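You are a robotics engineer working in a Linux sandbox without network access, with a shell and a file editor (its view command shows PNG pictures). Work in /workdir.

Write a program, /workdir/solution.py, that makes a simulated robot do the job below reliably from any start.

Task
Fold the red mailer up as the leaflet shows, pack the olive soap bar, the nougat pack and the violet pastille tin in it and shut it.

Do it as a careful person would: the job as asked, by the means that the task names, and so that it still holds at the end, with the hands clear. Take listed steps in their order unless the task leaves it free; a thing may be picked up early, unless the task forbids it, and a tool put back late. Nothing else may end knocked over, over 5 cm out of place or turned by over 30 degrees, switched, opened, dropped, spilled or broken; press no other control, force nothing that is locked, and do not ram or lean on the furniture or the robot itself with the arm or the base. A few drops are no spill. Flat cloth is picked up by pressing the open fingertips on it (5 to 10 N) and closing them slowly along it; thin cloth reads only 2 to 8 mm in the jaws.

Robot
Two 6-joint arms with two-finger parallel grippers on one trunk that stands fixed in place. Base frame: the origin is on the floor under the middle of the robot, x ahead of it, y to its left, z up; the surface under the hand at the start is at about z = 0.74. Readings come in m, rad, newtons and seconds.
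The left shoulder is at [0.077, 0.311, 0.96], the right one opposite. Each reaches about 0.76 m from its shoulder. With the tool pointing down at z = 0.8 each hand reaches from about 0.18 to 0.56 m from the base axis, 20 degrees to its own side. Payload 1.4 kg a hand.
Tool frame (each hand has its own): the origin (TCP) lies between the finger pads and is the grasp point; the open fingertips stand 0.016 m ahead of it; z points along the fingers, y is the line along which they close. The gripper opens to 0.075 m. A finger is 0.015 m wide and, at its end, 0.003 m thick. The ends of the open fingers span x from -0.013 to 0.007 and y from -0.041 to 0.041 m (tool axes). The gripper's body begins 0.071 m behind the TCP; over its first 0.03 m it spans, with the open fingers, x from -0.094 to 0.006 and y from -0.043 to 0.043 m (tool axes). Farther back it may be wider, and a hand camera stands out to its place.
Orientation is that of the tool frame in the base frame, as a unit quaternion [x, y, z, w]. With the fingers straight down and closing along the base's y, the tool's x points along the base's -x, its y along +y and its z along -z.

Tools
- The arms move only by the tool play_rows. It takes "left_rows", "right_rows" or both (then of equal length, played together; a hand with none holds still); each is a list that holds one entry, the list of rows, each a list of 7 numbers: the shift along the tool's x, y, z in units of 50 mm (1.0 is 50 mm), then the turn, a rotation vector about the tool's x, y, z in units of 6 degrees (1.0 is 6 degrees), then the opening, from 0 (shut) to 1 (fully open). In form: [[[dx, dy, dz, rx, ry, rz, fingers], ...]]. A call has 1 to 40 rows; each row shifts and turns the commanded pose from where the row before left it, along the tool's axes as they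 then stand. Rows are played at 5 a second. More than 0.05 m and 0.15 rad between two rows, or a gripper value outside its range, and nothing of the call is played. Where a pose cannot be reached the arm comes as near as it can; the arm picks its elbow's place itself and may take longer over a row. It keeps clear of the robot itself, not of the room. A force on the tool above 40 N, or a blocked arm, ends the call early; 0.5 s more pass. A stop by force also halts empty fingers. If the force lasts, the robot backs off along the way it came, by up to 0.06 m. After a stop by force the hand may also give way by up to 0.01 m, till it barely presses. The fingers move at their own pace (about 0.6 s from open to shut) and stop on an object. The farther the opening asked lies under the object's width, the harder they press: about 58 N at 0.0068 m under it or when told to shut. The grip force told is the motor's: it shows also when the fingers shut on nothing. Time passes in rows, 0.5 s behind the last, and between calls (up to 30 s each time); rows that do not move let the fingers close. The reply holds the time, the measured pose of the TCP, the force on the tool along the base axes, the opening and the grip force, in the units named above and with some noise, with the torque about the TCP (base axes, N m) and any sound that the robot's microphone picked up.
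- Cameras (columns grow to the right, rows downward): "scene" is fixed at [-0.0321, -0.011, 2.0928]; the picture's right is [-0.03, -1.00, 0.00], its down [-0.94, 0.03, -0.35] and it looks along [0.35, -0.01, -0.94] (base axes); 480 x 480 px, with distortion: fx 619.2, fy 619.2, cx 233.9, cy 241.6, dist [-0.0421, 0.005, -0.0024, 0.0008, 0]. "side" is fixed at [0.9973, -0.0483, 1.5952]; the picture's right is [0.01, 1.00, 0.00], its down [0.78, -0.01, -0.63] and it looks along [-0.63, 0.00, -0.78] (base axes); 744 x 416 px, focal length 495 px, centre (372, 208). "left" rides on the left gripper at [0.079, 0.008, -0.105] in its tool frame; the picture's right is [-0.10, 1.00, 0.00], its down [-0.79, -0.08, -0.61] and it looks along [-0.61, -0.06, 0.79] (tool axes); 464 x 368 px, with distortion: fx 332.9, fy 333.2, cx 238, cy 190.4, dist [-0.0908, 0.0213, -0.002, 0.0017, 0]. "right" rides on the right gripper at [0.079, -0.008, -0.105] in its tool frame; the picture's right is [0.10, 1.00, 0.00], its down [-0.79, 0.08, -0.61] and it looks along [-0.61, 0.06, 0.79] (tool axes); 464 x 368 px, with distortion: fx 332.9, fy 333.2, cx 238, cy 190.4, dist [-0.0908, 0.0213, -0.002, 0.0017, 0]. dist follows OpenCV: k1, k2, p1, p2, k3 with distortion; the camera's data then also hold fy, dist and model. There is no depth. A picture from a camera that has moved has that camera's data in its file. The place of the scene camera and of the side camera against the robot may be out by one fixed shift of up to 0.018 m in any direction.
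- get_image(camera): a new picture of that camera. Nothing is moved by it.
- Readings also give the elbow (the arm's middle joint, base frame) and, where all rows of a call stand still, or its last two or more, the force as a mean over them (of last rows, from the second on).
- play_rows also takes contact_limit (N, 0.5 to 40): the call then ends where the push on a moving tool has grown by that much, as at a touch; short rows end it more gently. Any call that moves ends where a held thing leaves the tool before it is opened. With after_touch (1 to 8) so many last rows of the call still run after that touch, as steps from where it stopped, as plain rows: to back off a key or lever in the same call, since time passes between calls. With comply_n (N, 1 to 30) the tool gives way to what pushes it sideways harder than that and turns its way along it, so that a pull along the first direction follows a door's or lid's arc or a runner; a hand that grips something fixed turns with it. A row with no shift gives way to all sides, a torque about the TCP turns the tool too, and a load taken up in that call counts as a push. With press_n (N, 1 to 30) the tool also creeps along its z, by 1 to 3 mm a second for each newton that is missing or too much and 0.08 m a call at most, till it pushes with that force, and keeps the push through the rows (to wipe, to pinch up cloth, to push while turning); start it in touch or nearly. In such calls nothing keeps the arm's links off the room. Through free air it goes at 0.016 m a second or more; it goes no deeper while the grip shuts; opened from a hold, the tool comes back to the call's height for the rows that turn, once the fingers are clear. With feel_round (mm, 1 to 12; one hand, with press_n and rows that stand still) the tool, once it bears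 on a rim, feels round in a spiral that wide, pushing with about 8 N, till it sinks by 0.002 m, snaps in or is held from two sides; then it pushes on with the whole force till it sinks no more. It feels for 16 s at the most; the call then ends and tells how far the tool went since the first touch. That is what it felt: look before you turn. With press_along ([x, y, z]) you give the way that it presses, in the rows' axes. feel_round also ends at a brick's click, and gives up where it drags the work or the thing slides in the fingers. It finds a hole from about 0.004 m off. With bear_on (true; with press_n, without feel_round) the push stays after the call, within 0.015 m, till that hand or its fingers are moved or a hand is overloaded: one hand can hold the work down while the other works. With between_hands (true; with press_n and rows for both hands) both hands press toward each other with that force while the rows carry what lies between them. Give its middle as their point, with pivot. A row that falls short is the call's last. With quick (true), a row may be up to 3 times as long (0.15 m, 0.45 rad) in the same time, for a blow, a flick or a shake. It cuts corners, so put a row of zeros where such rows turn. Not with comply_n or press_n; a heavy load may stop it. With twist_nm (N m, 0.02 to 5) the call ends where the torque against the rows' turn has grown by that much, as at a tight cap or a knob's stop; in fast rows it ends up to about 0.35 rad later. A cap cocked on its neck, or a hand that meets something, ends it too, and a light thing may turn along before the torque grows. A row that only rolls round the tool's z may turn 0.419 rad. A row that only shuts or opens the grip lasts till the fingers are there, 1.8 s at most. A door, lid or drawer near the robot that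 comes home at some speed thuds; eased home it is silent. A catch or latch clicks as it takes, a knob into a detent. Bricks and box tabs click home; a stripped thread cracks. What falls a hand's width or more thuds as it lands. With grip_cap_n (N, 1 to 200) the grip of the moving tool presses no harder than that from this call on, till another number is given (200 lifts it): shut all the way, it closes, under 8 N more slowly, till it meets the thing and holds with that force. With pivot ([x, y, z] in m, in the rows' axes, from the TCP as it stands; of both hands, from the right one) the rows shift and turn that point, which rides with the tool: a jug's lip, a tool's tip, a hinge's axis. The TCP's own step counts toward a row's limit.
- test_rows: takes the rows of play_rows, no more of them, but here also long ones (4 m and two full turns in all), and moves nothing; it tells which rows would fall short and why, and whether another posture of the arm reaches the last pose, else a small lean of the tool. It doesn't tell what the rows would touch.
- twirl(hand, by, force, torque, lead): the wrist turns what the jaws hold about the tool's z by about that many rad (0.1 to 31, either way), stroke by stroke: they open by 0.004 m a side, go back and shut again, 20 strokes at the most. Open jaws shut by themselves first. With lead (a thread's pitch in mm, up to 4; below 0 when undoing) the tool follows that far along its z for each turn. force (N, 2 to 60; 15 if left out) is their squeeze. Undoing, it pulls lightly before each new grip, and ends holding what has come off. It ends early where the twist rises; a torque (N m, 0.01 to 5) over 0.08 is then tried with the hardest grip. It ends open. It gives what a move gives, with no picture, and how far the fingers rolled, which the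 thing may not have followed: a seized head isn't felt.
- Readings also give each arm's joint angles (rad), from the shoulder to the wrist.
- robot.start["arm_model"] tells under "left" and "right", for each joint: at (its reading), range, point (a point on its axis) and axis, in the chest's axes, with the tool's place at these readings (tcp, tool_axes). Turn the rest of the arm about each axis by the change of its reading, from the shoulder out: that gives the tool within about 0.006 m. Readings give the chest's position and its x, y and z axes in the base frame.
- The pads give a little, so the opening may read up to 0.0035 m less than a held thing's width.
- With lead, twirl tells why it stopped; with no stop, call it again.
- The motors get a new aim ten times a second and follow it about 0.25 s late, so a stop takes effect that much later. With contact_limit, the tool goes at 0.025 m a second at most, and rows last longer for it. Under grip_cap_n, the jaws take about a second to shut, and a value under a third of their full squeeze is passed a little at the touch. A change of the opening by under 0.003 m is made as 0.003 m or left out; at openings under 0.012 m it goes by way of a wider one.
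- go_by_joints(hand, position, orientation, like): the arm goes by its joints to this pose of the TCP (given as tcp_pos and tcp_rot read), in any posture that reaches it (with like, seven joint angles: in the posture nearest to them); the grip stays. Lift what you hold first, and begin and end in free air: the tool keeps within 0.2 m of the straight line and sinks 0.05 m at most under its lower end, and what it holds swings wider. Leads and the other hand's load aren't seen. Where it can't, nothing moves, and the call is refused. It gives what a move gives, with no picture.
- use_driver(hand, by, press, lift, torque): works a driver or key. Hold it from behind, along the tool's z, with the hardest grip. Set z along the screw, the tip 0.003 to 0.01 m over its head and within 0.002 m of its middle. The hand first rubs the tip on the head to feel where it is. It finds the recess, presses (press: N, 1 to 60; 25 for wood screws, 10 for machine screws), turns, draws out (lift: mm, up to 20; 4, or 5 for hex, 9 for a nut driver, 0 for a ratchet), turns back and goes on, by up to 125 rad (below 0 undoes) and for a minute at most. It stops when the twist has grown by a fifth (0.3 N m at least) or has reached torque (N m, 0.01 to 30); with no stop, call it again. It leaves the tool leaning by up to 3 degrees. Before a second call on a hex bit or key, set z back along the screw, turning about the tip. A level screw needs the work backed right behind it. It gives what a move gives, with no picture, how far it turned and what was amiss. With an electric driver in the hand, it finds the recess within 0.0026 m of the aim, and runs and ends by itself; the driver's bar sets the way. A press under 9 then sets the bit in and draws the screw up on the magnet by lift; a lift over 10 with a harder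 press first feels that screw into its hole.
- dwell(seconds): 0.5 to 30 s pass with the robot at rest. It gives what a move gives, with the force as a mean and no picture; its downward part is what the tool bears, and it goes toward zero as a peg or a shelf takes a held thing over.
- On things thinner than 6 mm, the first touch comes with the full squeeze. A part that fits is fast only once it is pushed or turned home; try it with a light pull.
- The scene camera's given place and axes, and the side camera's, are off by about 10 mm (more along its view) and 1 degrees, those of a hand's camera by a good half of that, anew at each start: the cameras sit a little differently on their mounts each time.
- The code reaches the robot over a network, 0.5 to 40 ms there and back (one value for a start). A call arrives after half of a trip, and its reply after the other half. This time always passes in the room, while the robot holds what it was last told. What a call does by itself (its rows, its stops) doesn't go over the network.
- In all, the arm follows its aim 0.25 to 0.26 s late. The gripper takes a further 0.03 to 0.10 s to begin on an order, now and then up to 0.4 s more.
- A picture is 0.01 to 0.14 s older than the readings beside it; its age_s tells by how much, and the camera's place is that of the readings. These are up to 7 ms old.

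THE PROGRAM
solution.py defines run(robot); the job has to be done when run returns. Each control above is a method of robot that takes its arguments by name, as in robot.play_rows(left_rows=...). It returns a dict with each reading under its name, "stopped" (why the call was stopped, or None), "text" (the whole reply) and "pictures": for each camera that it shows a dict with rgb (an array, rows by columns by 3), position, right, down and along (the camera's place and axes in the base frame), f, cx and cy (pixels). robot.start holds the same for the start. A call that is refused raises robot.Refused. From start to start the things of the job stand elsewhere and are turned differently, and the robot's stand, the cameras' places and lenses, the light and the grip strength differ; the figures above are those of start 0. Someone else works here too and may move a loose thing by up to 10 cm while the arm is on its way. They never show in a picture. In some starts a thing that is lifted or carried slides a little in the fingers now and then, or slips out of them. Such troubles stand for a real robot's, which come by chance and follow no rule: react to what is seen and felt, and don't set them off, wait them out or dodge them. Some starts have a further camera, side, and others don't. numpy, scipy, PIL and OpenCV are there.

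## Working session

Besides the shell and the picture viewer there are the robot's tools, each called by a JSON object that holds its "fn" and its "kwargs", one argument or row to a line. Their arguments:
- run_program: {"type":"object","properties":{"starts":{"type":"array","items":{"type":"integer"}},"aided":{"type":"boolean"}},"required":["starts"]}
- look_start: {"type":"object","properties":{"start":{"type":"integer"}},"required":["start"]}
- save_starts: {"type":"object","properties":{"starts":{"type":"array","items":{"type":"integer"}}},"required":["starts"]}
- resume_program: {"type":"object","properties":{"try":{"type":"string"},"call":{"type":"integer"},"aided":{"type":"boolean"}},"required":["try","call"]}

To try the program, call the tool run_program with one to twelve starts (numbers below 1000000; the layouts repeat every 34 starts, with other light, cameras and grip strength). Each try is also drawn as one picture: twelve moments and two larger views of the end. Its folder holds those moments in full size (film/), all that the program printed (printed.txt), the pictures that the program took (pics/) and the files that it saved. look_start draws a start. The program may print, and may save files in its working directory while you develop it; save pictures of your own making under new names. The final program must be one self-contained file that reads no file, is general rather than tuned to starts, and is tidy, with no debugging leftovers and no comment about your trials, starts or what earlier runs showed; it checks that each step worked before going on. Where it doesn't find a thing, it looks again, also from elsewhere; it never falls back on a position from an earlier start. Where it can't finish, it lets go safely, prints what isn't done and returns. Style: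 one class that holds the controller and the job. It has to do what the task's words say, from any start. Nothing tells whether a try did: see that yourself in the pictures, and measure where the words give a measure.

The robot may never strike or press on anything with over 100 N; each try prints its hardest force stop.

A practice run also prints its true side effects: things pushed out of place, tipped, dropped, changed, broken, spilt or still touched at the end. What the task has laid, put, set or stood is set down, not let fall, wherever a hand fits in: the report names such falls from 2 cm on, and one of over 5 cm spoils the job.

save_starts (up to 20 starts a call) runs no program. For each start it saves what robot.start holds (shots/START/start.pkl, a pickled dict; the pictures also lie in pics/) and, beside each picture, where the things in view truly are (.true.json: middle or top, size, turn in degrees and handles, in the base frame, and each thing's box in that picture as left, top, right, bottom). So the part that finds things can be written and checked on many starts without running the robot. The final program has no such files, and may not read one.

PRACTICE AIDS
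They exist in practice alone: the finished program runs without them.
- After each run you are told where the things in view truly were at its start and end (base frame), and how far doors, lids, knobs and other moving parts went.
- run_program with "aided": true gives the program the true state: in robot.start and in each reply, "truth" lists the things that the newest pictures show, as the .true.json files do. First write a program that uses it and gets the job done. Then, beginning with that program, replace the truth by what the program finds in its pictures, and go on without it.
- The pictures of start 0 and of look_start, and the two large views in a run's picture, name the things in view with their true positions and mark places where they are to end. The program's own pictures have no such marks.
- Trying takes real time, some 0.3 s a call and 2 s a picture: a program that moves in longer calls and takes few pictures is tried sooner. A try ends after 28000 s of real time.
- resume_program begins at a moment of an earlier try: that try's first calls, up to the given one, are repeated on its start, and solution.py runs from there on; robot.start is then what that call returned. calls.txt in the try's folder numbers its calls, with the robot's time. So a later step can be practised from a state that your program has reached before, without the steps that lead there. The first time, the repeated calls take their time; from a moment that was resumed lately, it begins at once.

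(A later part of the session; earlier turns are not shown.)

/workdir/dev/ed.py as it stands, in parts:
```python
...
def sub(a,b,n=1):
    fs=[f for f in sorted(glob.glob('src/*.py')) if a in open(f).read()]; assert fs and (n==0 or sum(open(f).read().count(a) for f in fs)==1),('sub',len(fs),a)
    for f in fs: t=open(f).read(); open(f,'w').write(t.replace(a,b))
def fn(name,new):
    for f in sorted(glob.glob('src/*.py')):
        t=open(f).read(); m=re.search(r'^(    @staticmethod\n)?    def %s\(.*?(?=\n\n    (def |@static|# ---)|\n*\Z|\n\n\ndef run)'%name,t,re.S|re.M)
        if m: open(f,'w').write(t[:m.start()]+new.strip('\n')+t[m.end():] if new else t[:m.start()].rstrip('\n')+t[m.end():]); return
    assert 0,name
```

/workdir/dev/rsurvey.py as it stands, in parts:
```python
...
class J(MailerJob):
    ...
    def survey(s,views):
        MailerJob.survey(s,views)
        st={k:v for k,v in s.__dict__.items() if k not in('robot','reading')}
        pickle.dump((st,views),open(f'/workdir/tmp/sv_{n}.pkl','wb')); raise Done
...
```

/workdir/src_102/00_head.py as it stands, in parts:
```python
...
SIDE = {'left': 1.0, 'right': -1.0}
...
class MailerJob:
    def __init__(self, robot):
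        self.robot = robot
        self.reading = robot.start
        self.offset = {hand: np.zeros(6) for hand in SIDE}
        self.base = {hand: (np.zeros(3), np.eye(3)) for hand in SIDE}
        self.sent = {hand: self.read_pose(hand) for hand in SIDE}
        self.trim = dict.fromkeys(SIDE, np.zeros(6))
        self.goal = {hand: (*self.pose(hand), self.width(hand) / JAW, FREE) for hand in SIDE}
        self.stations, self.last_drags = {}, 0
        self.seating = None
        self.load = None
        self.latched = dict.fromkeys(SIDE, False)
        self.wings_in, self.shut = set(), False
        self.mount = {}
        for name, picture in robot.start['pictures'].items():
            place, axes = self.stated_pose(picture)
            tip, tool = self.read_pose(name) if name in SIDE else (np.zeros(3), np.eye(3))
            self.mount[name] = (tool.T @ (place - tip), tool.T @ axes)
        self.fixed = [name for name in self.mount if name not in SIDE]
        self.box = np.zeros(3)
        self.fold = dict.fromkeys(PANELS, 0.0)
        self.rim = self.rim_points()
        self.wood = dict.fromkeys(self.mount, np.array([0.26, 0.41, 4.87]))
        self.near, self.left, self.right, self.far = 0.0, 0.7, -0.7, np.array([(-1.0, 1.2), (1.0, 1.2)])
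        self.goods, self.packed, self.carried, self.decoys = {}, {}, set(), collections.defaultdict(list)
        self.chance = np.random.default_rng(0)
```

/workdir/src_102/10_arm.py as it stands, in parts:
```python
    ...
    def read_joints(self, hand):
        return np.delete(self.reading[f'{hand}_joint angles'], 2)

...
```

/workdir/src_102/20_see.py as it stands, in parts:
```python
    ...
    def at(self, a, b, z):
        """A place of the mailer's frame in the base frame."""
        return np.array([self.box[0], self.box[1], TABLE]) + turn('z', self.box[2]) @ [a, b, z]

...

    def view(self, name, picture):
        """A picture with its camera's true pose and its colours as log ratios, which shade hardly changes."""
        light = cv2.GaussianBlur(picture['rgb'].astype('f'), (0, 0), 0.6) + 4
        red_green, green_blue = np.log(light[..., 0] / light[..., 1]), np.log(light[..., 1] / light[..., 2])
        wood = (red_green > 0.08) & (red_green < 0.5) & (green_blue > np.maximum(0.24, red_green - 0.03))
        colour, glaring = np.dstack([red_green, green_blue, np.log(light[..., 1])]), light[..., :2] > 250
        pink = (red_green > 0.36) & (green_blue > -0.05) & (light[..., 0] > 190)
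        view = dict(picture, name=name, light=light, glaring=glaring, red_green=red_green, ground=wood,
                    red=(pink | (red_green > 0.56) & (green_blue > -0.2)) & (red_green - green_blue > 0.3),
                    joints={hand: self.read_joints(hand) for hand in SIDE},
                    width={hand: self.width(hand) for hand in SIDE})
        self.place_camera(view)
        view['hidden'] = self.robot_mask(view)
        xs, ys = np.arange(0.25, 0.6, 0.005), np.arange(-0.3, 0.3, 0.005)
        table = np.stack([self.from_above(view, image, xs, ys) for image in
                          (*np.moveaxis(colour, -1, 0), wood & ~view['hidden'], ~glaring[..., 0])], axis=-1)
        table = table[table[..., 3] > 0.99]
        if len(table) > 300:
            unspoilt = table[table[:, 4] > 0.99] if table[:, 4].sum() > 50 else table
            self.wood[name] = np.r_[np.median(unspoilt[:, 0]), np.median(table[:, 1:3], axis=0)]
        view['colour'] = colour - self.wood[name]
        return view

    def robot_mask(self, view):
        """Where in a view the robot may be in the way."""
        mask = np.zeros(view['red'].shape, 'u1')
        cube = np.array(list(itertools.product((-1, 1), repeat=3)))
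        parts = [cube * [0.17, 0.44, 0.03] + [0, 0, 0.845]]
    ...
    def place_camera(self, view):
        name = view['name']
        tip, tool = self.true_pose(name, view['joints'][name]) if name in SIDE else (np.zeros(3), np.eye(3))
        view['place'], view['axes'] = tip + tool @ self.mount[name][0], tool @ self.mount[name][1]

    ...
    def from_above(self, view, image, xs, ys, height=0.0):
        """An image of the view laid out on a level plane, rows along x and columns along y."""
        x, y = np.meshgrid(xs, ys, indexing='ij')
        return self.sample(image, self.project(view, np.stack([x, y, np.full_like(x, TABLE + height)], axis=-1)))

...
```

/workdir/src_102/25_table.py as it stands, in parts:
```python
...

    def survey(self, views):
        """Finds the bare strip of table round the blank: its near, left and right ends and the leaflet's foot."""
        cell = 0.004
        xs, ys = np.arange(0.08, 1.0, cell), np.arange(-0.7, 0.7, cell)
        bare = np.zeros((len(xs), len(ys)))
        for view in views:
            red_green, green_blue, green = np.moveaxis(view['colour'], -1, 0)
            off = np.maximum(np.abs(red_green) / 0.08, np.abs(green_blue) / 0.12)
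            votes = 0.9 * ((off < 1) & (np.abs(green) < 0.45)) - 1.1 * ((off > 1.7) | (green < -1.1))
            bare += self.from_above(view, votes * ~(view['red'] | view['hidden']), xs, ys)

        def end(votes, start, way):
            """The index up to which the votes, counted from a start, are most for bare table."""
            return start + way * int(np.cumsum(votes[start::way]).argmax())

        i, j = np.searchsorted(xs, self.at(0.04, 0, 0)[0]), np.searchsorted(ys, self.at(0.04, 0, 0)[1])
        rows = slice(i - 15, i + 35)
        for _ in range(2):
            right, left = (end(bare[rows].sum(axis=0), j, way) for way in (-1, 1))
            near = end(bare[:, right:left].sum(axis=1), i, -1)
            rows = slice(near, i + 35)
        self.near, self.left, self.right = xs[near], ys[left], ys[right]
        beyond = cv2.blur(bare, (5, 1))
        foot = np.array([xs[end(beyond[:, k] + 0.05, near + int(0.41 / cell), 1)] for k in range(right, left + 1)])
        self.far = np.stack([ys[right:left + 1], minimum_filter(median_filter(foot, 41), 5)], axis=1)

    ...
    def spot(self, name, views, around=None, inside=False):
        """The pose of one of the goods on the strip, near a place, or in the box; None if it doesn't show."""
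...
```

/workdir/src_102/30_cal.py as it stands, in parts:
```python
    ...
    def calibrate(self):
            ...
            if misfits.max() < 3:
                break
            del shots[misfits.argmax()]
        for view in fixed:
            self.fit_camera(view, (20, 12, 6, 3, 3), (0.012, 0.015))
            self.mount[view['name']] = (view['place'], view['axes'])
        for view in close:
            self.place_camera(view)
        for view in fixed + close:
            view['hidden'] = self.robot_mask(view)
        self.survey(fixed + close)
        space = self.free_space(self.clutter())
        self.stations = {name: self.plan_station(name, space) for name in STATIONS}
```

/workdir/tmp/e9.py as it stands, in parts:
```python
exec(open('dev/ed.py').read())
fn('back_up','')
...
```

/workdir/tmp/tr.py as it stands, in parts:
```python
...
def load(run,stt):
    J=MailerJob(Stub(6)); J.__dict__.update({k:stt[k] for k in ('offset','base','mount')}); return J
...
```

```bash
cd /workdir && export OMP_NUM_THREADS=1; ls runs | grep -E '^(085|086|103)_' | xargs -P 2 -n 1 python3 dev/rsurvey.py 2>&1 | cut -c1-150 | sort -n > tmp/sv.txt; cat tmp/sv.txt; du -sh tmp; df -h /workdir | tail -1
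```

```text
3402 box [ 3.0800e-01 -1.1000e-02 -1.7933e+01] near 0.180 L 0.248 R -0.440 far [0.59 0.61 0.64 0.67 0.9  0.9 ]
3403 box [  0.457  -0.19  114.495] near 0.276 L 0.248 R -0.440 far [0.98 0.79 0.78 0.78 0.78 0.85]
3404 box [  0.473   0.091 -33.787] near 0.280 L 0.400 R -0.288 far [0.91 0.78 0.78 0.78 0.78 0.86]
3406 box [ 0.416 -0.081 -0.451] near 0.232 L 0.296 R -0.388 far [0.83 0.74 0.74 0.74 0.74 0.83]
3408 box [ 0.434  0.069 14.614] near 0.276 L 0.348 R -0.336 far [0.85 0.75 0.75 0.76 0.76 0.91]
3409 box [ 5.08000e-01  1.10000e-01 -1.14001e+02] near 0.328 L 0.400 R -0.288 far [0.84 0.79 0.8  0.81 0.82 1.  ]
3410 box [0.325 0.044 3.6  ] near 0.180 L 0.348 R -0.340 far [0.76 0.68 0.67 0.67 0.67 0.76]
3418 box [ 0.462  0.078 -5.2  ] near 0.376 L 0.400 R -0.288 far [0.95 0.86 0.86 0.86 0.86 0.96]
3420 box [  0.386   0.034 -13.411] near 0.232 L 0.348 R -0.340 far [0.75 0.73 0.73 0.74 0.74 0.95]
3422 box [ 0.45  -0.054 -9.171] near 0.280 L 0.296 R -0.388 far [0.86 0.76 0.76 0.76 0.77 0.89]
3428 box [  0.482  -0.13  -22.183] near 0.328 L 0.248 R -0.440 far [1.   1.   0.83 0.82 0.8  0.8 ]
3432 box [ 4.98000e-01 -5.40000e-02 -1.17262e+02] near 0.328 L 0.200 R -0.488 far [1.   1.   0.83 0.82 0.8  0.79]
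6801 box [ 0.399  0.063 27.561] near 0.232 L 0.396 R -0.288 far [0.85 0.74 0.71 0.72 0.72 0.76]
6805 box [ 3.9000e-01  1.2000e-02 -1.7961e+01] near 0.228 L 0.400 R -0.292 far [0.94 0.95 0.7  0.69 0.68 0.68]
6807 box [  0.36    0.035 -15.279] near 0.228 L 0.348 R -0.340 far [0.75 0.72 0.72 0.72 0.71 0.88]
6811 box [ 5.28000e-01 -8.80000e-02  1.62961e+02] near 0.280 L 0.300 R -0.388 far [0.86 0.75 0.74 0.72 0.71 0.85]
6812 box [ 0.461 -0.246 88.333] near 0.228 L 0.252 R -0.436 far [0.87 0.72 0.72 0.72 0.73 0.81]
6813 box [4.81000e-01 3.30000e-02 1.55303e+02] near 0.228 L 0.348 R -0.336 far [0.94 0.76 0.73 0.72 0.72 0.75]
6814 box [  0.528  -0.178 166.508] near 0.276 L 0.248 R -0.440 far [0.74 0.73 0.73 0.72 0.97 0.97]
6815 box [ 0.354 -0.053 28.565] near 0.232 L 0.296 R -0.388 far [0.7  0.69 0.69 0.7  0.7  0.8 ]
6816 box [3.330e-01 4.000e-03 6.305e+00] near 0.228 L 0.348 R -0.340 far [0.91 0.72 0.69 0.7  0.71 0.72]
6817 box [ 4.4400e-01  1.0000e-03 -1.2663e+01] near 0.280 L 0.348 R -0.340 far [0.85 0.76 0.76 0.77 0.78 0.9 ]
6819 box [ 0.391 -0.047 -9.068] near 0.180 L 0.248 R -0.436 far [0.68 0.68 0.68 0.68 0.69 0.9 ]
6833 box [ 4.9000e-01 -7.8000e-02  9.9987e+01] near 0.228 L 0.348 R -0.340 far [0.84 0.74 0.73 0.72 0.72 0.82]
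10201 box [ 0.399  0.064 27.571] near 0.228 L 0.396 R -0.288 far [0.84 0.73 0.71 0.72 0.72 0.76]
10202 box [ 3.0800e-01 -1.0000e-02 -1.7935e+01] near 0.180 L 0.248 R -0.440 far [0.59 0.6  0.63 0.66 0.86 0.9 ]
10203 box [  0.458  -0.191 114.391] near 0.280 L 0.248 R -0.440 far [0.98 0.79 0.78 0.78 0.78 0.85]
10205 box [ 3.9000e-01  1.2000e-02 -1.8015e+01] near 0.228 L 0.396 R -0.292 far [0.92 0.9  0.7  0.69 0.68 0.68]
10209 box [ 5.09000e-01  1.10000e-01 -1.14074e+02] near 0.328 L 0.404 R -0.288 far [0.85 0.79 0.8  0.81 0.82 1.  ]
10211 box [ 5.29000e-01 -8.90000e-02  1.62875e+02] near 0.280 L 0.296 R -0.388 far [0.86 0.75 0.74 0.72 0.71 0.8 ]
10212 box [ 0.461 -0.246 88.339] near 0.228 L 0.252 R -0.440 far [0.93 0.72 0.72 0.72 0.72 0.8 ]
10213 box [4.82000e-01 3.30000e-02 1.55258e+02] near 0.228 L 0.348 R -0.340 far [0.92 0.75 0.73 0.72 0.72 0.75]
10214 box [  0.527  -0.178 166.442] near 0.276 L 0.248 R -0.440 far [0.74 0.73 0.73 0.72 0.95 0.98]
10218 box [ 0.464  0.078 -5.261] near 0.376 L 0.396 R -0.288 far [0.97 0.86 0.86 0.86 0.86 0.91]
10232 box [ 4.98000e-01 -5.60000e-02 -1.17371e+02] near 0.420 L 0.204 R -0.420 far [1.   0.85 0.83 0.83 0.83 0.83]
10233 box [ 4.9100e-01 -7.7000e-02  9.9983e+01] near 0.228 L 0.352 R -0.340 far [0.83 0.74 0.73 0.72 0.72 0.84]
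3.4G	tmp
/dev/vda        252G   23G   59G  29% /
```

```bash
cd /workdir && cat > dev/svviews.py <<'EOF'
import sys,glob,pickle,numpy as np
exec(''.join(open(f).read() for f in sorted(glob.glob('/workdir/src/*.py'))))
n=sys.argv[1]
st,views=pickle.load(open(f'/workdir/tmp/sv_{n}.pkl','rb')); j=MailerJob.__new__(MailerJob); j.__dict__.update(st)
out=[]
for view in views:
    l=view['light']; col=np.dstack([np.log(l[...,0]/l[...,1]),np.log(l[...,1]/l[...,2]),np.log(l[...,1])])
    print(view['name'],np.round((col-view['colour'])[5,5],2))
    red_green, green_blue, green = np.moveaxis(view['colour'], -1, 0)
    off = np.maximum(np.abs(red_green) / 0.08, np.abs(green_blue) / 0.12)
    votes = (0.9 * ((off < 1) & (np.abs(green) < 0.45)) - 1.1 * ((off > 1.7) | (green < -1.1)))* ~(view['red'] | view['hidden'])
    m=np.dstack([(votes<0)*255,(votes>0)*255,0*votes]).astype('u1')
    out.append(np.vstack([cv2.resize(view['rgb'],(210,160)),cv2.resize(m,(210,160))]))
out+= [out[0]*0]*(14-len(out))
cv2.imwrite('/workdir/tmp/m.png',np.vstack([np.hstack(out[:7]),np.hstack(out[7:])])[...,::-1])
EOF
python3 dev/svviews.py 10232
```

```text
scene [0.19 0.41 5.21]
side [0.15 0.28 4.5 ]
left [0.25 0.42 4.95]
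left [0.24 0.42 4.97]
left [0.25 0.44 4.99]
left [0.25 0.44 4.99]
left [0.26 0.46 4.99]
left [0.25 0.46 5.03]
right [0.36 0.53 4.91]
right [0.26 0.31 4.61]
right [0.26 0.32 4.64]
right [0.35 0.51 5.15]
right [0.35 0.52 5.07]
right [0.36 0.52 4.96]
```

View /workdir/tmp/m.png

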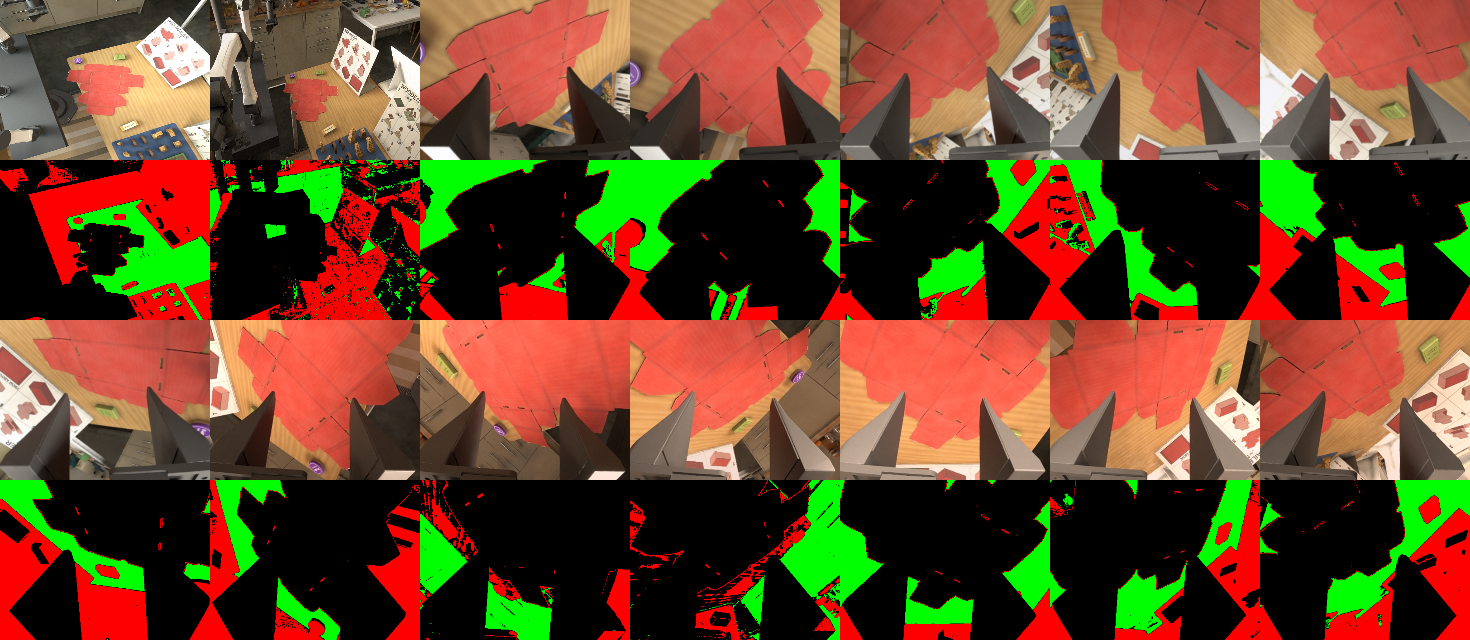

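```bash
cd /workdir && cat dev/ed.py; grep -n "self.wood\|\['hidden'\] =\|\['colour'\]" src/*.py dev/harness*.py 2>/dev/null | cut -c1-170; cat > tmp/e.py <<'EOF'
exec(open('dev/ed.py').read())
fn('view','''    def view(self, name, picture):
        """A picture with its camera's true pose and its colours as log ratios, which shade hardly changes."""
        light = cv2.GaussianBlur(picture['rgb'].astype('f'), (0, 0), 0.6) + 4
        red_green, green_blue = np.log(light[..., 0] / light[..., 1]), np.log(light[..., 1] / light[..., 2])
        wood = (red_green > 0.08) & (red_green < 0.5) & (green_blue > np.maximum(0.24, red_green - 0.03))
        pink = (red_green > 0.36) & (green_blue > -0.05) & (light[..., 0] > 190)
        view = dict(picture, name=name, light=light, glaring=light[..., :2] > 250, red_green=red_green, ground=wood,
                    red=(pink | (red_green > 0.56) & (green_blue > -0.2)) & (red_green - green_blue > 0.3),
                    tones=(red_green, green_blue, np.log(light[..., 1])),
                    joints={hand: self.read_joints(hand) for hand in SIDE},
                    width={hand: self.width(hand) for hand in SIDE})
        self.place_camera(view)
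        self.balance(view)
        return view

    def balance(self, view):
        """Masks the robot in a view and takes its colours against the table's, from where there surely is table."""
        view['hidden'] = self.robot_mask(view)
        xs, ys = (np.arange(*span, 0.005) for span in self.surely_table)
        table = np.stack([self.from_above(view, image, xs, ys) for image in
                          (*view['tones'], view['ground'] & ~view['hidden'], ~view['glaring'][..., 0])], axis=-1)
        table = table[table[..., 3] > 0.99]
        if len(table) > 300:
            unspoilt = table[table[:, 4] > 0.99] if table[:, 4].sum() > 50 else table
            self.wood[view['name']] = np.r_[np.median(unspoilt[:, 0]), np.median(table[:, 1:3], axis=0)]
        view['colour'] = np.dstack(view['tones']) - self.wood[view['name']]
''')
sub('''    def survey(self, views):
        """Finds the bare strip of table round the blank: its near, left and right ends and the leaflet's foot."""
        cell = 0.004
''','''    def survey(self, views):
        """Finds the table by its colour just beyond the blank's middle, then anew by that of all that was found."""
        x, y, _ = self.at(0.07, 0, 0)
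        self.surely_table = (x, x + 0.22), (y - 0.24, y + 0.24)
        for _ in range(2):
            self.find_strip(views)
            self.surely_table = (self.near + 0.02, self.near + 0.37), (self.right + 0.02, self.left - 0.02)

    def find_strip(self, views):
        """Finds the bare strip of table round the blank: its near, left and right ends and the leaflet's foot."""
        cell = 0.004
''')
sub('''        for view in views:
            red_green, green_blue, green = np.moveaxis(view['colour'], -1, 0)
''','''        for view in views:
            self.balance(view)
            red_green, green_blue, green = np.moveaxis(view['colour'], -1, 0)
''')
sub('''        for view in fixed + close:
            view['hidden'] = self.robot_mask(view)
''','')
sub('''        self.wood = dict.fromkeys(self.mount, np.array([0.26, 0.41, 4.87]))
''','''        self.wood = dict.fromkeys(self.mount, np.array([0.26, 0.41, 4.87]))
        self.surely_table = (0.0, 0.0), (0.0, 0.0)
''')
EOF
python3 tmp/e.py; diff -r src src_102 | head -90
```

```text
import re,os
os.chdir('/workdir')
import glob
def sub(a,b,n=1):
    fs=[f for f in sorted(glob.glob('src/*.py')) if a in open(f).read()]; assert fs and (n==0 or sum(open(f).read().count(a) for f in fs)==1),('sub',len(fs),a)
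    for f in fs: t=open(f).read(); open(f,'w').write(t.replace(a,b))
def fn(name,new):
    for f in sorted(glob.glob('src/*.py')):
        t=open(f).read(); m=re.search(r'^(    @staticmethod\n)?    def %s\(.*?(?=\n\n    (def |@static|# ---)|\n*\Z|\n\n\ndef run)'%name,t,re.S|re.M)
        if m: open(f,'w').write(t[:m.start()]+new.strip('\n')+t[m.end():] if new else t[:m.start()].rstrip('\n')+t[m.end():]); return
    assert 0,name
src/00_head.py:190:        self.wood = dict.fromkeys(self.mount, np.array([0.26, 0.41, 4.87]))
src/20_see.py:58:        view['hidden'] = self.robot_mask(view)
src/20_see.py:65:            self.wood[name] = np.r_[np.median(unspoilt[:, 0]), np.median(table[:, 1:3], axis=0)]
src/20_see.py:66:        view['colour'] = colour - self.wood[name]
src/25_table.py:10:            red_green, green_blue, green = np.moveaxis(view['colour'], -1, 0)
src/25_table.py:65:            errors = (view['colour'] - np.array(colours)[:, None, None]).astype('f')
src/25_table.py:104:        orange = [np.clip(10 * view['colour'][..., 1] - 0.35, -0.35, 1) * ~view['hidden'] for view in views]
src/30_cal.py:146:            view['hidden'] = self.robot_mask(view)
diff -r src/00_head.py src_102/00_head.py
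191d190
<         self.surely_table = (0.0, 0.0), (0.0, 0.0)
diff -r src/20_see.py src_102/20_see.py
50a51
>         colour, glaring = np.dstack([red_green, green_blue, np.log(light[..., 1])]), light[..., :2] > 250
52c53
<         view = dict(picture, name=name, light=light, glaring=light[..., :2] > 250, red_green=red_green, ground=wood,
---
>         view = dict(picture, name=name, light=light, glaring=glaring, red_green=red_green, ground=wood,
54d54
<                     tones=(red_green, green_blue, np.log(light[..., 1])),
58,62d57
<         self.balance(view)
<         return view
< 
<     def balance(self, view):
<         """Masks the robot in a view and takes its colours against the table's, from where there surely is table."""
64c59
<         xs, ys = (np.arange(*span, 0.005) for span in self.surely_table)
---
>         xs, ys = np.arange(0.25, 0.6, 0.005), np.arange(-0.3, 0.3, 0.005)
66c61
<                           (*view['tones'], view['ground'] & ~view['hidden'], ~view['glaring'][..., 0])], axis=-1)
---
>                           (*np.moveaxis(colour, -1, 0), wood & ~view['hidden'], ~glaring[..., 0])], axis=-1)
70,71c65,67
<             self.wood[view['name']] = np.r_[np.median(unspoilt[:, 0]), np.median(table[:, 1:3], axis=0)]
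<         view['colour'] = np.dstack(view['tones']) - self.wood[view['name']]
---
>             self.wood[name] = np.r_[np.median(unspoilt[:, 0]), np.median(table[:, 1:3], axis=0)]
>         view['colour'] = colour - self.wood[name]
>         return view
diff -r src/25_table.py src_102/25_table.py
5,12d4
<         """Finds the table by its colour just beyond the blank's middle, then anew by that of all that was found."""
<         x, y, _ = self.at(0.07, 0, 0)
<         self.surely_table = (x, x + 0.22), (y - 0.24, y + 0.24)
<         for _ in range(2):
<             self.find_strip(views)
<             self.surely_table = (self.near + 0.02, self.near + 0.37), (self.right + 0.02, self.left - 0.02)
< 
<     def find_strip(self, views):
18d9
<             self.balance(view)
diff -r src/30_cal.py src_102/30_cal.py
144a145,146
>         for view in fixed + close:
>             view['hidden'] = self.robot_mask(view)
```

```bash
cd /workdir && cat > dev/svtest.py <<'EOF'
import sys,glob,pickle,json,numpy as np
def load(d):
    g={}; exec(''.join(open(f).read() for f in sorted(glob.glob(f'/workdir/{d}/*.py'))),g); return g
G={'old':load('src_102'),'new':load('src')}
for n in sys.argv[1:]:
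    truth={}
    for f in glob.glob(f'/workdir/shots/{n}/pics/*.true.json'):
        t=json.load(open(f)); t=t if isinstance(t,list) else t.get('things',t)
        for o in t:
            for k in('soap bar','nougat pack','pastille tin'):
                if o['name'].endswith(k) and not o['name'].startswith('goal'): truth[k]=np.array(o.get('middle',o.get('top'))[:2])
    s=n.rjust(6)
    for k,g in G.items():
        st,views=pickle.load(open(f'/workdir/tmp/sv_{n}.pkl','rb')); j=g['MailerJob'].__new__(g['MailerJob']); j.__dict__.update(st)
        old=[np.dstack([v['red_green'],np.log(v['light'][...,1]/v['light'][...,2]),np.log(v['light'][...,1])])[5,5]-v['colour'][5,5] for v in views]
        if k=='new':
            j.wood=dict.fromkeys(j.mount,np.array([0.26,0.41,4.87]))
            for v in views: l=v['light']; v['tones']=(v['red_green'],np.log(l[...,1]/l[...,2]),np.log(l[...,1]))
            j.survey(views)
            new=[np.dstack(v['tones'])[5,5]-v['colour'][5,5] for v in views]; d=np.abs(np.array(new)-old)
            s+=' dref fixed %s close %s'%(np.round(d[:2].max(0),2),np.round(d[2:].max(0),2))
        s+=f' |{k} %.3f %.3f %.3f '%(j.near,j.left,j.right)
        for name in g['GOODS']:
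            for vs in (views[:2],views[:1],views[1:2]):
                p=j.spot(name,vs); s+=' -' if p is None else ' %d'%(1000*np.linalg.norm(p[:2]-truth[name]))
            s+=';'
    print(s,flush=True)
EOF
export OMP_NUM_THREADS=1; python3 -c "
import json; print(str(json.load(open('shots/10232/pics/000_scene.true.json')))[:400])"; ls tmp/sv_*.pkl | sed 's/.*sv_//;s/.pkl//' | xargs -P 2 -n 18 python3 dev/svtest.py 2>&1 | sort -n | cut -c1-200
```

```text
{'time_s': 0.0, 'things': [{'name': 'red mailer', 'centre': [0.5, -0.054, 0.741], 'size': [0.186, 0.108, 0.003], 'yaw': 153.0, 'tilt': 0, 'foot_top_z': [0.74, 0.743], 'box': [204, 214, 279, 259]}, {'name': 'olive soap bar', 'centre': [0.646, 0.085, 0.748], 'size': [0.046, 0.07, 0.017], 'yaw': -105.0, 'tilt': 0, 'foot_top_z': [0.74, 0.757], 'box': [259, 163, 287, 181]}, {'name': 'red mailer inside'
                                                                                     ~~~~~~~~~~~~~~~~~~~~~~~~~~~~^^^^
                                                                                     ~~~~~~~~~~~~~~~~~~~~~~~~~~~~^^^^
    if o['name'].endswith(k) and not o['name'].startswith('goal'): truth[k]=np.array(o.get('middle',o.get('top'))[:2])
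    if o['name'].endswith(k) and not o['name'].startswith('goal'): truth[k]=np.array(o.get('middle',o.get('top'))[:2])
  File "/workdir/dev/svtest.py", line 11, in <module>
  File "/workdir/dev/svtest.py", line 11, in <module>
Traceback (most recent call last):
Traceback (most recent call last):
TypeError: 'NoneType' object is not subscriptable
TypeError: 'NoneType' object is not subscriptable
```

```bash
cd /workdir && sed -i "s/np.array(o.get('middle',o.get('top'))\[:2\])/np.array(o['centre'][:2])/; s/if o\['name'\].endswith(k) and/if 'centre' in o and o['name'].endswith(k) and/" dev/svtest.py; export OMP_NUM_THREADS=1; ls tmp/sv_*.pkl | sed 's/.*sv_//;s/.pkl//' | xargs -P 2 -n 18 python3 dev/svtest.py 2>&1 | sort -n | cut -c1-200
```

```text
  3402 |old 0.180 0.248 -0.440  0 0 -; 6 6 -; 0 0 -; dref fixed [0.   0.01 0.01] close [0.   0.01 0.05] |new 0.180 0.248 -0.440  0 0 -; 5 5 -; 0 0 -;
  3403 |old 0.276 0.248 -0.440  4 4 -; 1 5 1; 1 1 -; dref fixed [0.01 0.04 0.05] close [0.02 0.02 0.14] |new 0.280 0.248 -0.440  4 4 -; 1 5 1; 1 1 -;
  3404 |old 0.280 0.400 -0.288  2 2 2; 2 2 -; 4 4 6; dref fixed [0.   0.02 0.04] close [0.01 0.02 0.15] |new 0.280 0.400 -0.288  2 2 2; 2 2 -; 4 4 6;
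  3406 |old 0.232 0.296 -0.388  1 1 -; 0 2 3; 1 1 -; dref fixed [0.   0.01 0.04] close [0.   0.02 0.18] |new 0.232 0.296 -0.388  1 1 -; 0 2 3; 1 1 -;
  3408 |old 0.276 0.348 -0.336  3 4 1; 2 2 -; 3 6 4; dref fixed [0.01 0.02 0.27] close [0.12 0.03 0.09] |new 0.276 0.348 -0.336  3 4 1; 2 2 -; 3 6 5;
  3409 |old 0.328 0.400 -0.288  2 1 3; 3 3 -; 4 2 7; dref fixed [0.   0.   0.07] close [0.01 0.01 0.11] |new 0.328 0.400 -0.288  2 1 3; 3 3 -; 4 2 7;
  3410 |old 0.180 0.348 -0.340  2 2 -; 2 4 -; 2 2 -; dref fixed [0.01 0.01 0.22] close [0.03 0.02 0.45] |new 0.180 0.348 -0.340  2 2 -; 2 4 -; 2 2 -;
  3418 |old 0.376 0.400 -0.288  1 2 1; 5 6 -; 1 3 2; dref fixed [0.03 0.02 0.17] close [0.01 0.02 0.21] |new 0.376 0.400 -0.288  1 2 1; 6 6 -; 1 3 3;
  3420 |old 0.232 0.348 -0.340  0 0 -; 2 2 -; 1 1 6; dref fixed [0.01 0.02 0.12] close [0.01 0.   0.06] |new 0.232 0.348 -0.340  0 0 -; 2 2 -; 1 1 6;
  3422 |old 0.280 0.296 -0.388  1 1 2; 5 5 -; 0 0 -; dref fixed [0.   0.01 0.03] close [0.   0.01 0.12] |new 0.280 0.296 -0.388  1 1 2; 5 5 -; 0 0 -;
  3428 |old 0.328 0.248 -0.440  1 1 1; 1 4 1; 3 2 5; dref fixed [0.01 0.02 0.05] close [0.02 0.05 0.46] |new 0.328 0.248 -0.440  1 1 2; 1 4 1; 3 2 6;
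  3432 |old 0.328 0.200 -0.488  2 2 3; 0 2 3; 5 5 -; dref fixed [0.   0.01 0.02] close [0.01 0.03 0.13] |new 0.328 0.200 -0.488  2 2 3; 0 2 3; 5 5 -;
  6801 |old 0.232 0.396 -0.288  1 1 0; 4 3 10; 0 3 4; dref fixed [0.01 0.01 0.08] close [0.01 0.01 0.21] |new 0.232 0.396 -0.288  1 1 0; 4 3 26; 0 3 4;
  6805 |old 0.228 0.400 -0.292  3 4 3; 1 1 -; 4 4 5; dref fixed [0.   0.   0.03] close [0.   0.   0.07] |new 0.228 0.400 -0.292  3 4 3; 1 1 -; 4 4 5;
  6807 |old 0.228 0.348 -0.340  3 2 4; 4 2 9; 3 1 5; dref fixed [0.   0.01 0.02] close [0.01 0.   0.06] |new 0.228 0.348 -0.340  3 2 4; 4 2 9; 3 1 5;
  6811 |old 0.280 0.300 -0.388  2 2 -; 6 7 -; 4 4 -; dref fixed [0.05 0.03 0.22] close [0.01 0.02 0.13] |new 0.280 0.300 -0.388  2 2 -; 6 7 -; 4 4 -;
  6812 |old 0.228 0.252 -0.436  2 3 0; 0 5 4; 3 2 -; dref fixed [0.   0.01 0.02] close [0.07 0.04 0.17] |new 0.228 0.252 -0.440  2 3 0; 1 5 4; 3 2 -;
  6813 |old 0.228 0.348 -0.336  3 3 3; 2 3 2; 4 3 7; dref fixed [0.   0.   0.03] close [0.   0.01 0.04] |new 0.228 0.348 -0.336  3 3 3; 2 3 2; 4 3 7;
  6814 |old 0.276 0.248 -0.440  5 4 -; 6 8 -; 2 2 -; dref fixed [0.   0.01 0.2 ] close [0.02 0.04 0.44] |new 0.280 0.248 -0.440  5 4 7; 6 8 -; 2 2 -;
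  6815 |old 0.232 0.296 -0.388  4 3 7; 2 2 6; 4 4 -; dref fixed [0.   0.   0.01] close [0.   0.01 0.02] |new 0.232 0.296 -0.388  4 3 7; 2 2 6; 4 4 -;
  6816 |old 0.228 0.348 -0.340  3 3 5; 4 2 9; 5 4 9; dref fixed [0. 0. 0.] close [0.01 0.   0.06] |new 0.228 0.348 -0.340  3 3 5; 4 2 9; 5 4 9;
  6817 |old 0.280 0.348 -0.340  2 3 3; 4 3 -; 3 2 -; dref fixed [0.   0.01 0.01] close [0.01 0.01 0.02] |new 0.280 0.348 -0.340  2 3 3; 4 3 -; 3 2 -;
  6819 |old 0.180 0.248 -0.436  2 2 2; 1 2 6; 4 4 6; dref fixed [0.01 0.02 0.08] close [0.01 0.01 0.17] |new 0.180 0.248 -0.436  2 2 2; 1 2 5; 4 4 6;
  6833 |old 0.228 0.348 -0.340  3 3 2; 4 4 -; 3 3 6; dref fixed [0.   0.   0.01] close [0.01 0.   0.05] |new 0.228 0.348 -0.340  3 3 2; 4 4 -; 3 3 6;
 10201 |old 0.228 0.396 -0.288  2 2 2; 5 5 6; 4 4 -; dref fixed [0.   0.   0.04] close [0.02 0.01 0.23] |new 0.228 0.400 -0.288  2 2 2; 5 5 6; 4 4 -;
 10202 |old 0.180 0.248 -0.440  0 0 -; 4 6 -; 0 0 -; dref fixed [0.   0.01 0.04] close [0.01 0.01 0.27] |new 0.180 0.248 -0.440  0 0 -; 4 6 -; 0 0 -;
 10203 |old 0.280 0.248 -0.440  2 2 -; 4 5 -; 0 0 -; dref fixed [0.01 0.   0.03] close [0.02 0.03 0.34] |new 0.280 0.248 -0.440  2 2 -; 4 5 -; 0 0 -;
 10205 |old 0.228 0.396 -0.292  3 3 -; 0 2 -; 2 1 6; dref fixed [0.   0.   0.01] close [0.01 0.   0.06] |new 0.228 0.396 -0.292  3 3 -; 0 2 -; 2 1 6;
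 10209 |old 0.328 0.404 -0.288  1 1 1; 3 2 5; 1 2 3; dref fixed [0.01 0.01 0.08] close [0.01 0.02 0.13] |new 0.328 0.404 -0.288  1 1 1; 3 2 5; 1 2 3;
 10211 |old 0.280 0.296 -0.388  0 0 1; 3 4 -; 0 0 -; dref fixed [0.01 0.01 0.04] close [0.01 0.01 0.21] |new 0.280 0.296 -0.388  0 0 1; 3 4 -; 0 0 -;
 10212 |old 0.228 0.252 -0.440  2 2 3; 0 5 4; 3 1 10; dref fixed [0.   0.   0.01] close [0.02 0.05 0.16] |new 0.228 0.252 -0.440  2 2 3; 0 5 4; 3 1 9;
 10213 |old 0.228 0.348 -0.340  4 3 5; 4 3 7; 6 4 9; dref fixed [0.   0.01 0.04] close [0.  0.  0.1] |new 0.228 0.348 -0.340  4 3 5; 4 3 7; 6 4 9;
 10214 |old 0.276 0.248 -0.440  4 4 -; 1 - 1; 2 2 -; dref fixed [0.01 0.01 0.03] close [0.01 0.02 0.16] |new 0.276 0.248 -0.440  3 3 -; 2 - 2; 2 2 -;
 10218 |old 0.376 0.396 -0.288  0 0 1; 2 3 6; 0 2 2; dref fixed [0.01 0.01 0.05] close [0.07 0.03 0.27] |new 0.376 0.396 -0.288  0 0 1; 2 2 6; 0 2 2;
 10232 |old 0.420 0.204 -0.420  0 0 -; 623 2 99; - - -; dref fixed [0.14 0.23 0.44] close [0.09 0.21 0.48] |new 0.328 0.200 -0.492  0 0 -; 0 2 4; 3 3 -;
 10233 |old 0.228 0.352 -0.340  3 3 4; 2 2 8; 2 3 4; dref fixed [0.01 0.01 0.07] close [0.01 0.01 0.09] |new 0.228 0.352 -0.340  3 3 3; 2 2 -; 2 3 5;
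```

```bash
cd /workdir; cat dev/ends.py; python3 dev/ends.py 103; ls -t tmp/*.png | head -2
```

```text
# ends.py RUN [starts] : last scene+side pictures of each start, cropped round the mailer
import sys,glob,os,cv2,numpy as np,pickle
run=sys.argv[1]; want=sys.argv[2].split(',') if len(sys.argv)>2 and sys.argv[2]!='.' else None
tiles=[]
for d in sorted(glob.glob(f'/workdir/runs/{run}_*')):
    n=d.split('start')[-1]
    if want and n not in want: continue
    col=[]
    for cam,h in (('scene',60),('side',75)):
        fs=sorted(glob.glob(d+f'/pics/*_{cam}.png'),key=lambda f:int(os.path.basename(f).split('_')[0]))
        if not fs: col.append(np.zeros((240,240,3),'u1')); continue
        im=cv2.imread(fs[-1]); f=im.astype('f')+4
        red=(np.log(f[...,2]/f[...,1])>.7)&(f[...,2]>50)
        k,lab,st,cen=cv2.connectedComponentsWithStats(cv2.morphologyEx(red.astype('u1'),cv2.MORPH_CLOSE,np.ones((9,9))))
        i=1+st[1:,4].argmax(); x,y=cen[i].astype(int)
        p=cv2.copyMakeBorder(im,h,h,h,h,0)[y:y+2*h,x:x+2*h]
        col.append(cv2.resize(p,(240,240),interpolation=cv2.INTER_CUBIC))
    t=np.vstack(col); cv2.putText(t,n,(3,16),0,.6,(0,255,255),2); tiles.append(t)
while len(tiles)>6 and len(tiles)%6: tiles.append(np.zeros_like(tiles[0]))
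cv2.imwrite('/workdir/tmp/m.png',np.vstack([np.hstack(tiles[i:i+6]) for i in range(0,len(tiles),6)]))
tmp/m.png
tmp/m1.png
```

View /workdir/tmp/m.png

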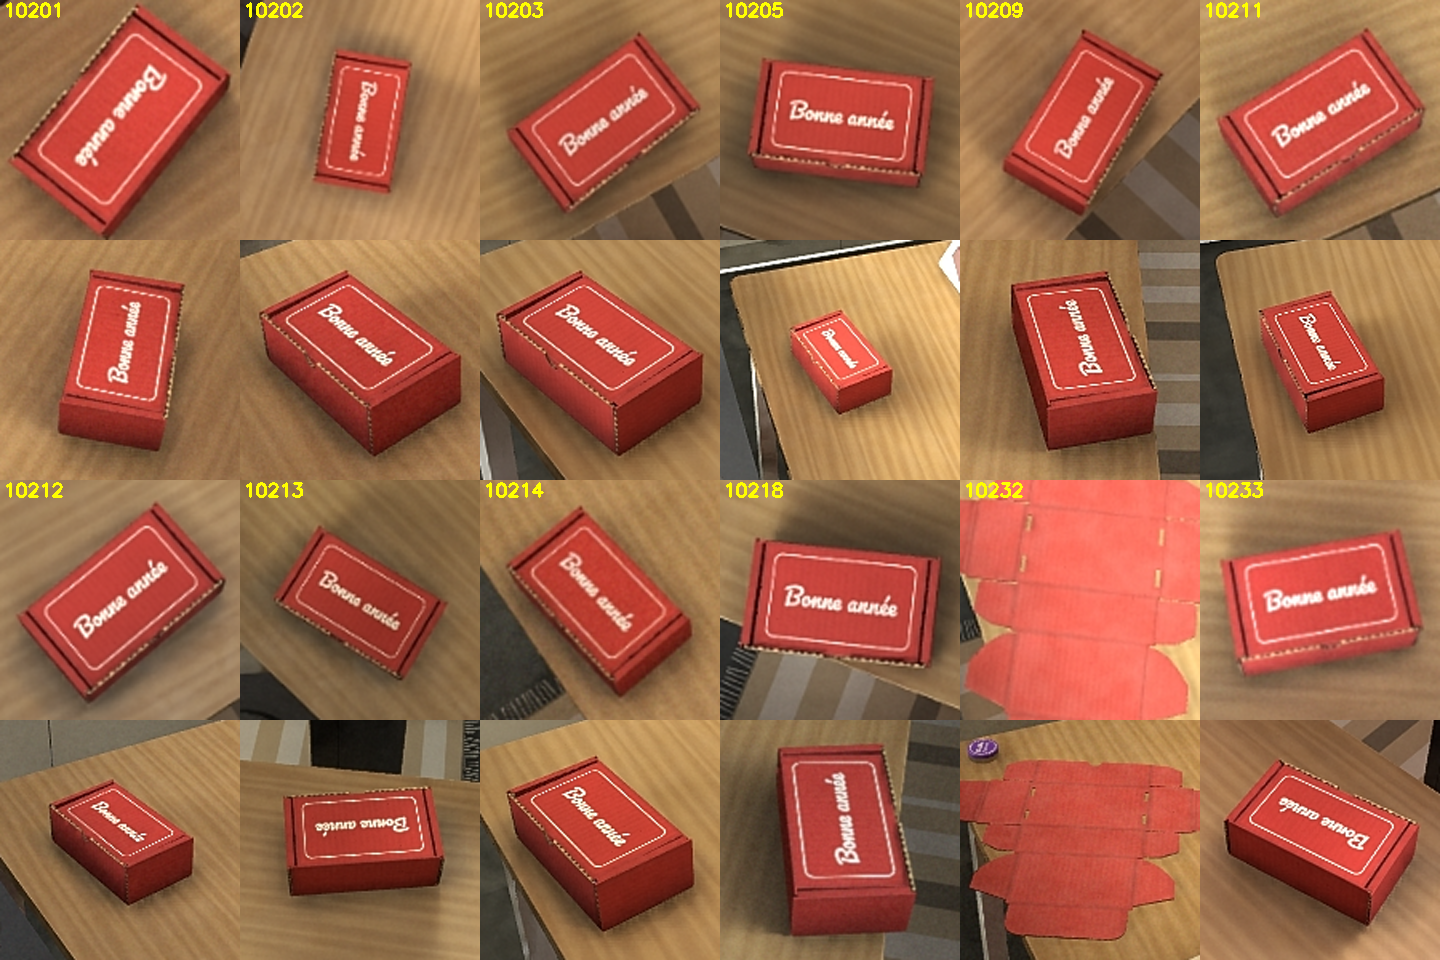

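```bash
cd /workdir && sed -n 330,420p src/50_steps.py; sed -n '/def lower_lid/,$p' src/50_steps.py; tail -45 runs/103_start10211/calls.txt | tr '\n' ';'; ls runs/103_start10211/pics | grep png | sort -n | tail -14 | tr '\n' ' '
```

```text
        tip, axes, opening, _ = self.astride(hand, keys[0])[0]
        self.come_to(hand, (tip - 0.012 * axes[:, 2], axes, opening), -0.01 * UP, 0.002)
        self.move(hand, (tip,), step=0.008)
        if not self.follow(hand, self.astride(hand, *keys[:-1]), 3, 0.018):
            self.wings_in.clear()
            raise Hindered('a wing of the lid catches on a side wall')
        self.follow(hand, self.astride(hand, *keys[-2:]) + self.astride(hand, keys[-1]) * 3, 4.5)

    def on_lid(self, hand, *keys):
        """Poses in which the rear finger bears on the lid.

        Each key gives: the lid's angle, the gap of the jaws, the tool's angle from upright and the push."""
        s, path = SIDE[hand], []
        for lid, gap, lean, push in self.between(keys, [4, 0.008, 5, 2]):
            axes, (frame, origin) = self.aim(-90 * s, 36, s * lean), self.crease('lid', lid)
            path.append((origin + frame @ [0.1896, 0.012 * s, -CARD / 2] - gap / 2 * s * axes[:, 1], axes, gap / JAW,
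                         push * frame[:, 2]))
        return path

    def shut_lid(self, hand):
        """Lowers the lid, presses it home, and looks from both sides whether it stays shut with all tucked in."""
        if self.fold['lid'] < 62:
            self.lower_lid(hand)
            keys = [(70, 0.037, 35, 3), (74, 0.045, 14, 3), (78, 0.065, 5, 4), (91, 0.07, 0, 10)]
        else:
            keys = [(self.fold['lid'] - 12, 0.07, 0, 0), (self.fold['lid'], 0.07, 0, 0), (91, 0.07, 0, 12)]
            self.come_to(hand, self.on_lid(hand, keys[0])[0][:3], -0.02 * UP, 0.003)
        self.follow(hand, self.on_lid(hand, *keys), 4)
        self.wait(30)
        self.fold.update(lid=90, flap=90)
        self.shift(hand, 0.06 * UP)
        self.wait(5)
        views = self.inspect([hand, OTHER[hand]], (-0.02, 0.05, 0.05), (-75, -60, -90, -45), 60,
                             'lid', 'flap', 'left wing', 'right wing')
        self.shut = self.fold['lid'] > (72 if views else 84) and sum(map(self.gape, views)) < 15e-6
        if not self.shut:
            self.fold['lid'] = min(self.fold['lid'], 84)

    def gape(self, view):
        """The area (m^2) of the black hole that shows at the lid's near front corner while the lid is ajar."""
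        corner = self.at(-0.045, 0.08 * SIDE[view['name']], 0.066)
        pixel, red = np.linalg.norm(corner - view['place']) / view['f'], view['light'][..., 0]
        centre = self.project(view, corner).astype(int).tolist()
        near = cv2.circle(np.zeros(red.shape, 'u1'), centre, int(0.014 / pixel), 1, -1)
        usual = np.median(red[self.silhouette(view, self.frames()) > 0])
        return (near * (red < usual / 4)).sum() * pixel ** 2
    def lower_lid(self, hand):
        """Keeps the tuck flap bent between the jaws while they lower the lid, till it is inside the front wall."""
        if self.fold['lid'] < 35:
            self.slide(self.stations['lid'])
        elif np.linalg.norm(self.box[:2] - self.stations['lid'][:2]) > 0.05:
            raise Hindered('the half-shut mailer is out of reach')
        flap, lid = self.fold['flap'], self.fold['lid']
        bending = [(5, max(95, flap), 0.046, 2, 0), (3, 112, 0.042, 2.5, 0), (2, 121, 0.036, 2.5, 0),
                   (10, 121, 0.036, 2.5, 1.5)]
        keys = [(lid + 2, flap, 0.046, 0, 0), *[(min(lid + ahead, 52), *key) for ahead, *key in bending],
                (56, 121, 0.035, 2.5, 2), (70, 120, 0.032, 2, 2.5)]
        tip, axes, opening, _ = self.astride(hand, keys[0])[0]
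        self.come_to(hand, (tip - 0.012 * axes[:, 2], axes, opening), -0.01 * UP, 0.002)
        self.move(hand, (tip,), step=0.008)
        if not self.follow(hand, self.astride(hand, *keys[:-1]), 3, 0.018):
            self.wings_in.clear()
            raise Hindered('a wing of the lid catches on a side wall')
        self.follow(hand, self.astride(hand, *keys[-2:]) + self.astride(hand, keys[-1]) * 3, 4.5)

    def on_lid(self, hand, *keys):
        """Poses in which the rear finger bears on the lid.

        Each key gives: the lid's angle, the gap of the jaws, the tool's angle from upright and the push."""
        s, path = SIDE[hand], []
        for lid, gap, lean, push in self.between(keys, [4, 0.008, 5, 2]):
            axes, (frame, origin) = self.aim(-90 * s, 36, s * lean), self.crease('lid', lid)
            path.append((origin + frame @ [0.1896, 0.012 * s, -CARD / 2] - gap / 2 * s * axes[:, 1], axes, gap / JAW,
                         push * frame[:, 2]))
        return path

    def shut_lid(self, hand):
        """Lowers the lid, presses it home, and looks from both sides whether it stays shut with all tucked in."""
        if self.fold['lid'] < 62:
            self.lower_lid(hand)
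            keys = [(70, 0.037, 35, 3), (74, 0.045, 14, 3), (78, 0.065, 5, 4), (91, 0.07, 0, 10)]
        else:
            keys = [(self.fold['lid'] - 12, 0.07, 0, 0), (self.fold['lid'], 0.07, 0, 0), (91, 0.07, 0, 12)]
            self.come_to(hand, self.on_lid(hand, keys[0])[0][:3], -0.02 * UP, 0.003)
        self.follow(hand, self.on_lid(hand, *keys), 4)
        self.wait(30)
        self.fold.update(lid=90, flap=90)
        self.shift(hand, 0.06 * UP)
        self.wait(5)
        views = self.inspect([hand, OTHER[hand]], (-0.02, 0.05, 0.05), (-75, -60, -90, -45), 60,
                             'lid', 'flap', 'left wing', 'right wing')
        self.shut = self.fold['lid'] > (72 if views else 84) and sum(map(self.gape, views)) < 15e-6
        if not self.shut:
            self.fold['lid'] = min(self.fold['lid'], 84)

    def gape(self, view):
        """The area (m^2) of the black hole that shows at the lid's near front corner while the lid is ajar."""
        corner = self.at(-0.045, 0.08 * SIDE[view['name']], 0.066)
        pixel, red = np.linalg.norm(corner - view['place']) / view['f'], view['light'][..., 0]
        centre = self.project(view, corner).astype(int).tolist()
        near = cv2.circle(np.zeros(red.shape, 'u1'), centre, int(0.014 / pixel), 1, -1)
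        usual = np.median(red[self.silhouette(view, self.frames()) > 0])
        return (near * (red < usual / 4)).sum() * pixel ** 2
585 1122.5 s play_rows;586 1123.6 s play_rows;587 1124.7 s play_rows;588 1125.8 s play_rows;589 1126.9 s play_rows;590 1128.5 s play_rows;591 1129.6 s play_rows;592 1130.3 s play_rows;593 1131.4 s play_rows;594 1132.5 s play_rows;595 1133.2 s play_rows;596 1134.3 s play_rows;597 1135.4 s play_rows;598 1136.5 s play_rows;599 1137.6 s play_rows;600 1168.1 s dwell;601 1169.8 s play_rows;602 1175.3 s dwell;603 1177.1 s play_rows;604 1177.1 s get_image;605 1180.3 s play_rows;606 1185.9 s play_rows;607 1185.9 s get_image;608 1191.5 s play_rows;609 1191.5 s get_image;610 1191.5 s get_image;611 1197.0 s play_rows;612 1197.0 s get_image;613 1197.0 s get_image;614 1198.4 s play_rows;615 1199.5 s play_rows;616 1200.6 s play_rows;617 1231.1 s dwell;618 1232.8 s play_rows;619 1238.3 s dwell;620 1240.1 s play_rows;621 1240.1 s get_image;622 1243.3 s play_rows;623 1249.0 s play_rows;624 1249.0 s get_image;625 1254.5 s play_rows;626 1254.5 s get_image;627 1254.5 s get_image;628 1257.2 s play_rows;629 1258.4 s play_rows;608_scene.png 609_side.png 613_scene.png 614_side.png 636_left.png 640_right.png 642_scene.png 643_side.png 645_scene.png 646_side.png 654_left.png 657_right.png 659_scene.png 660_side.png 
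```

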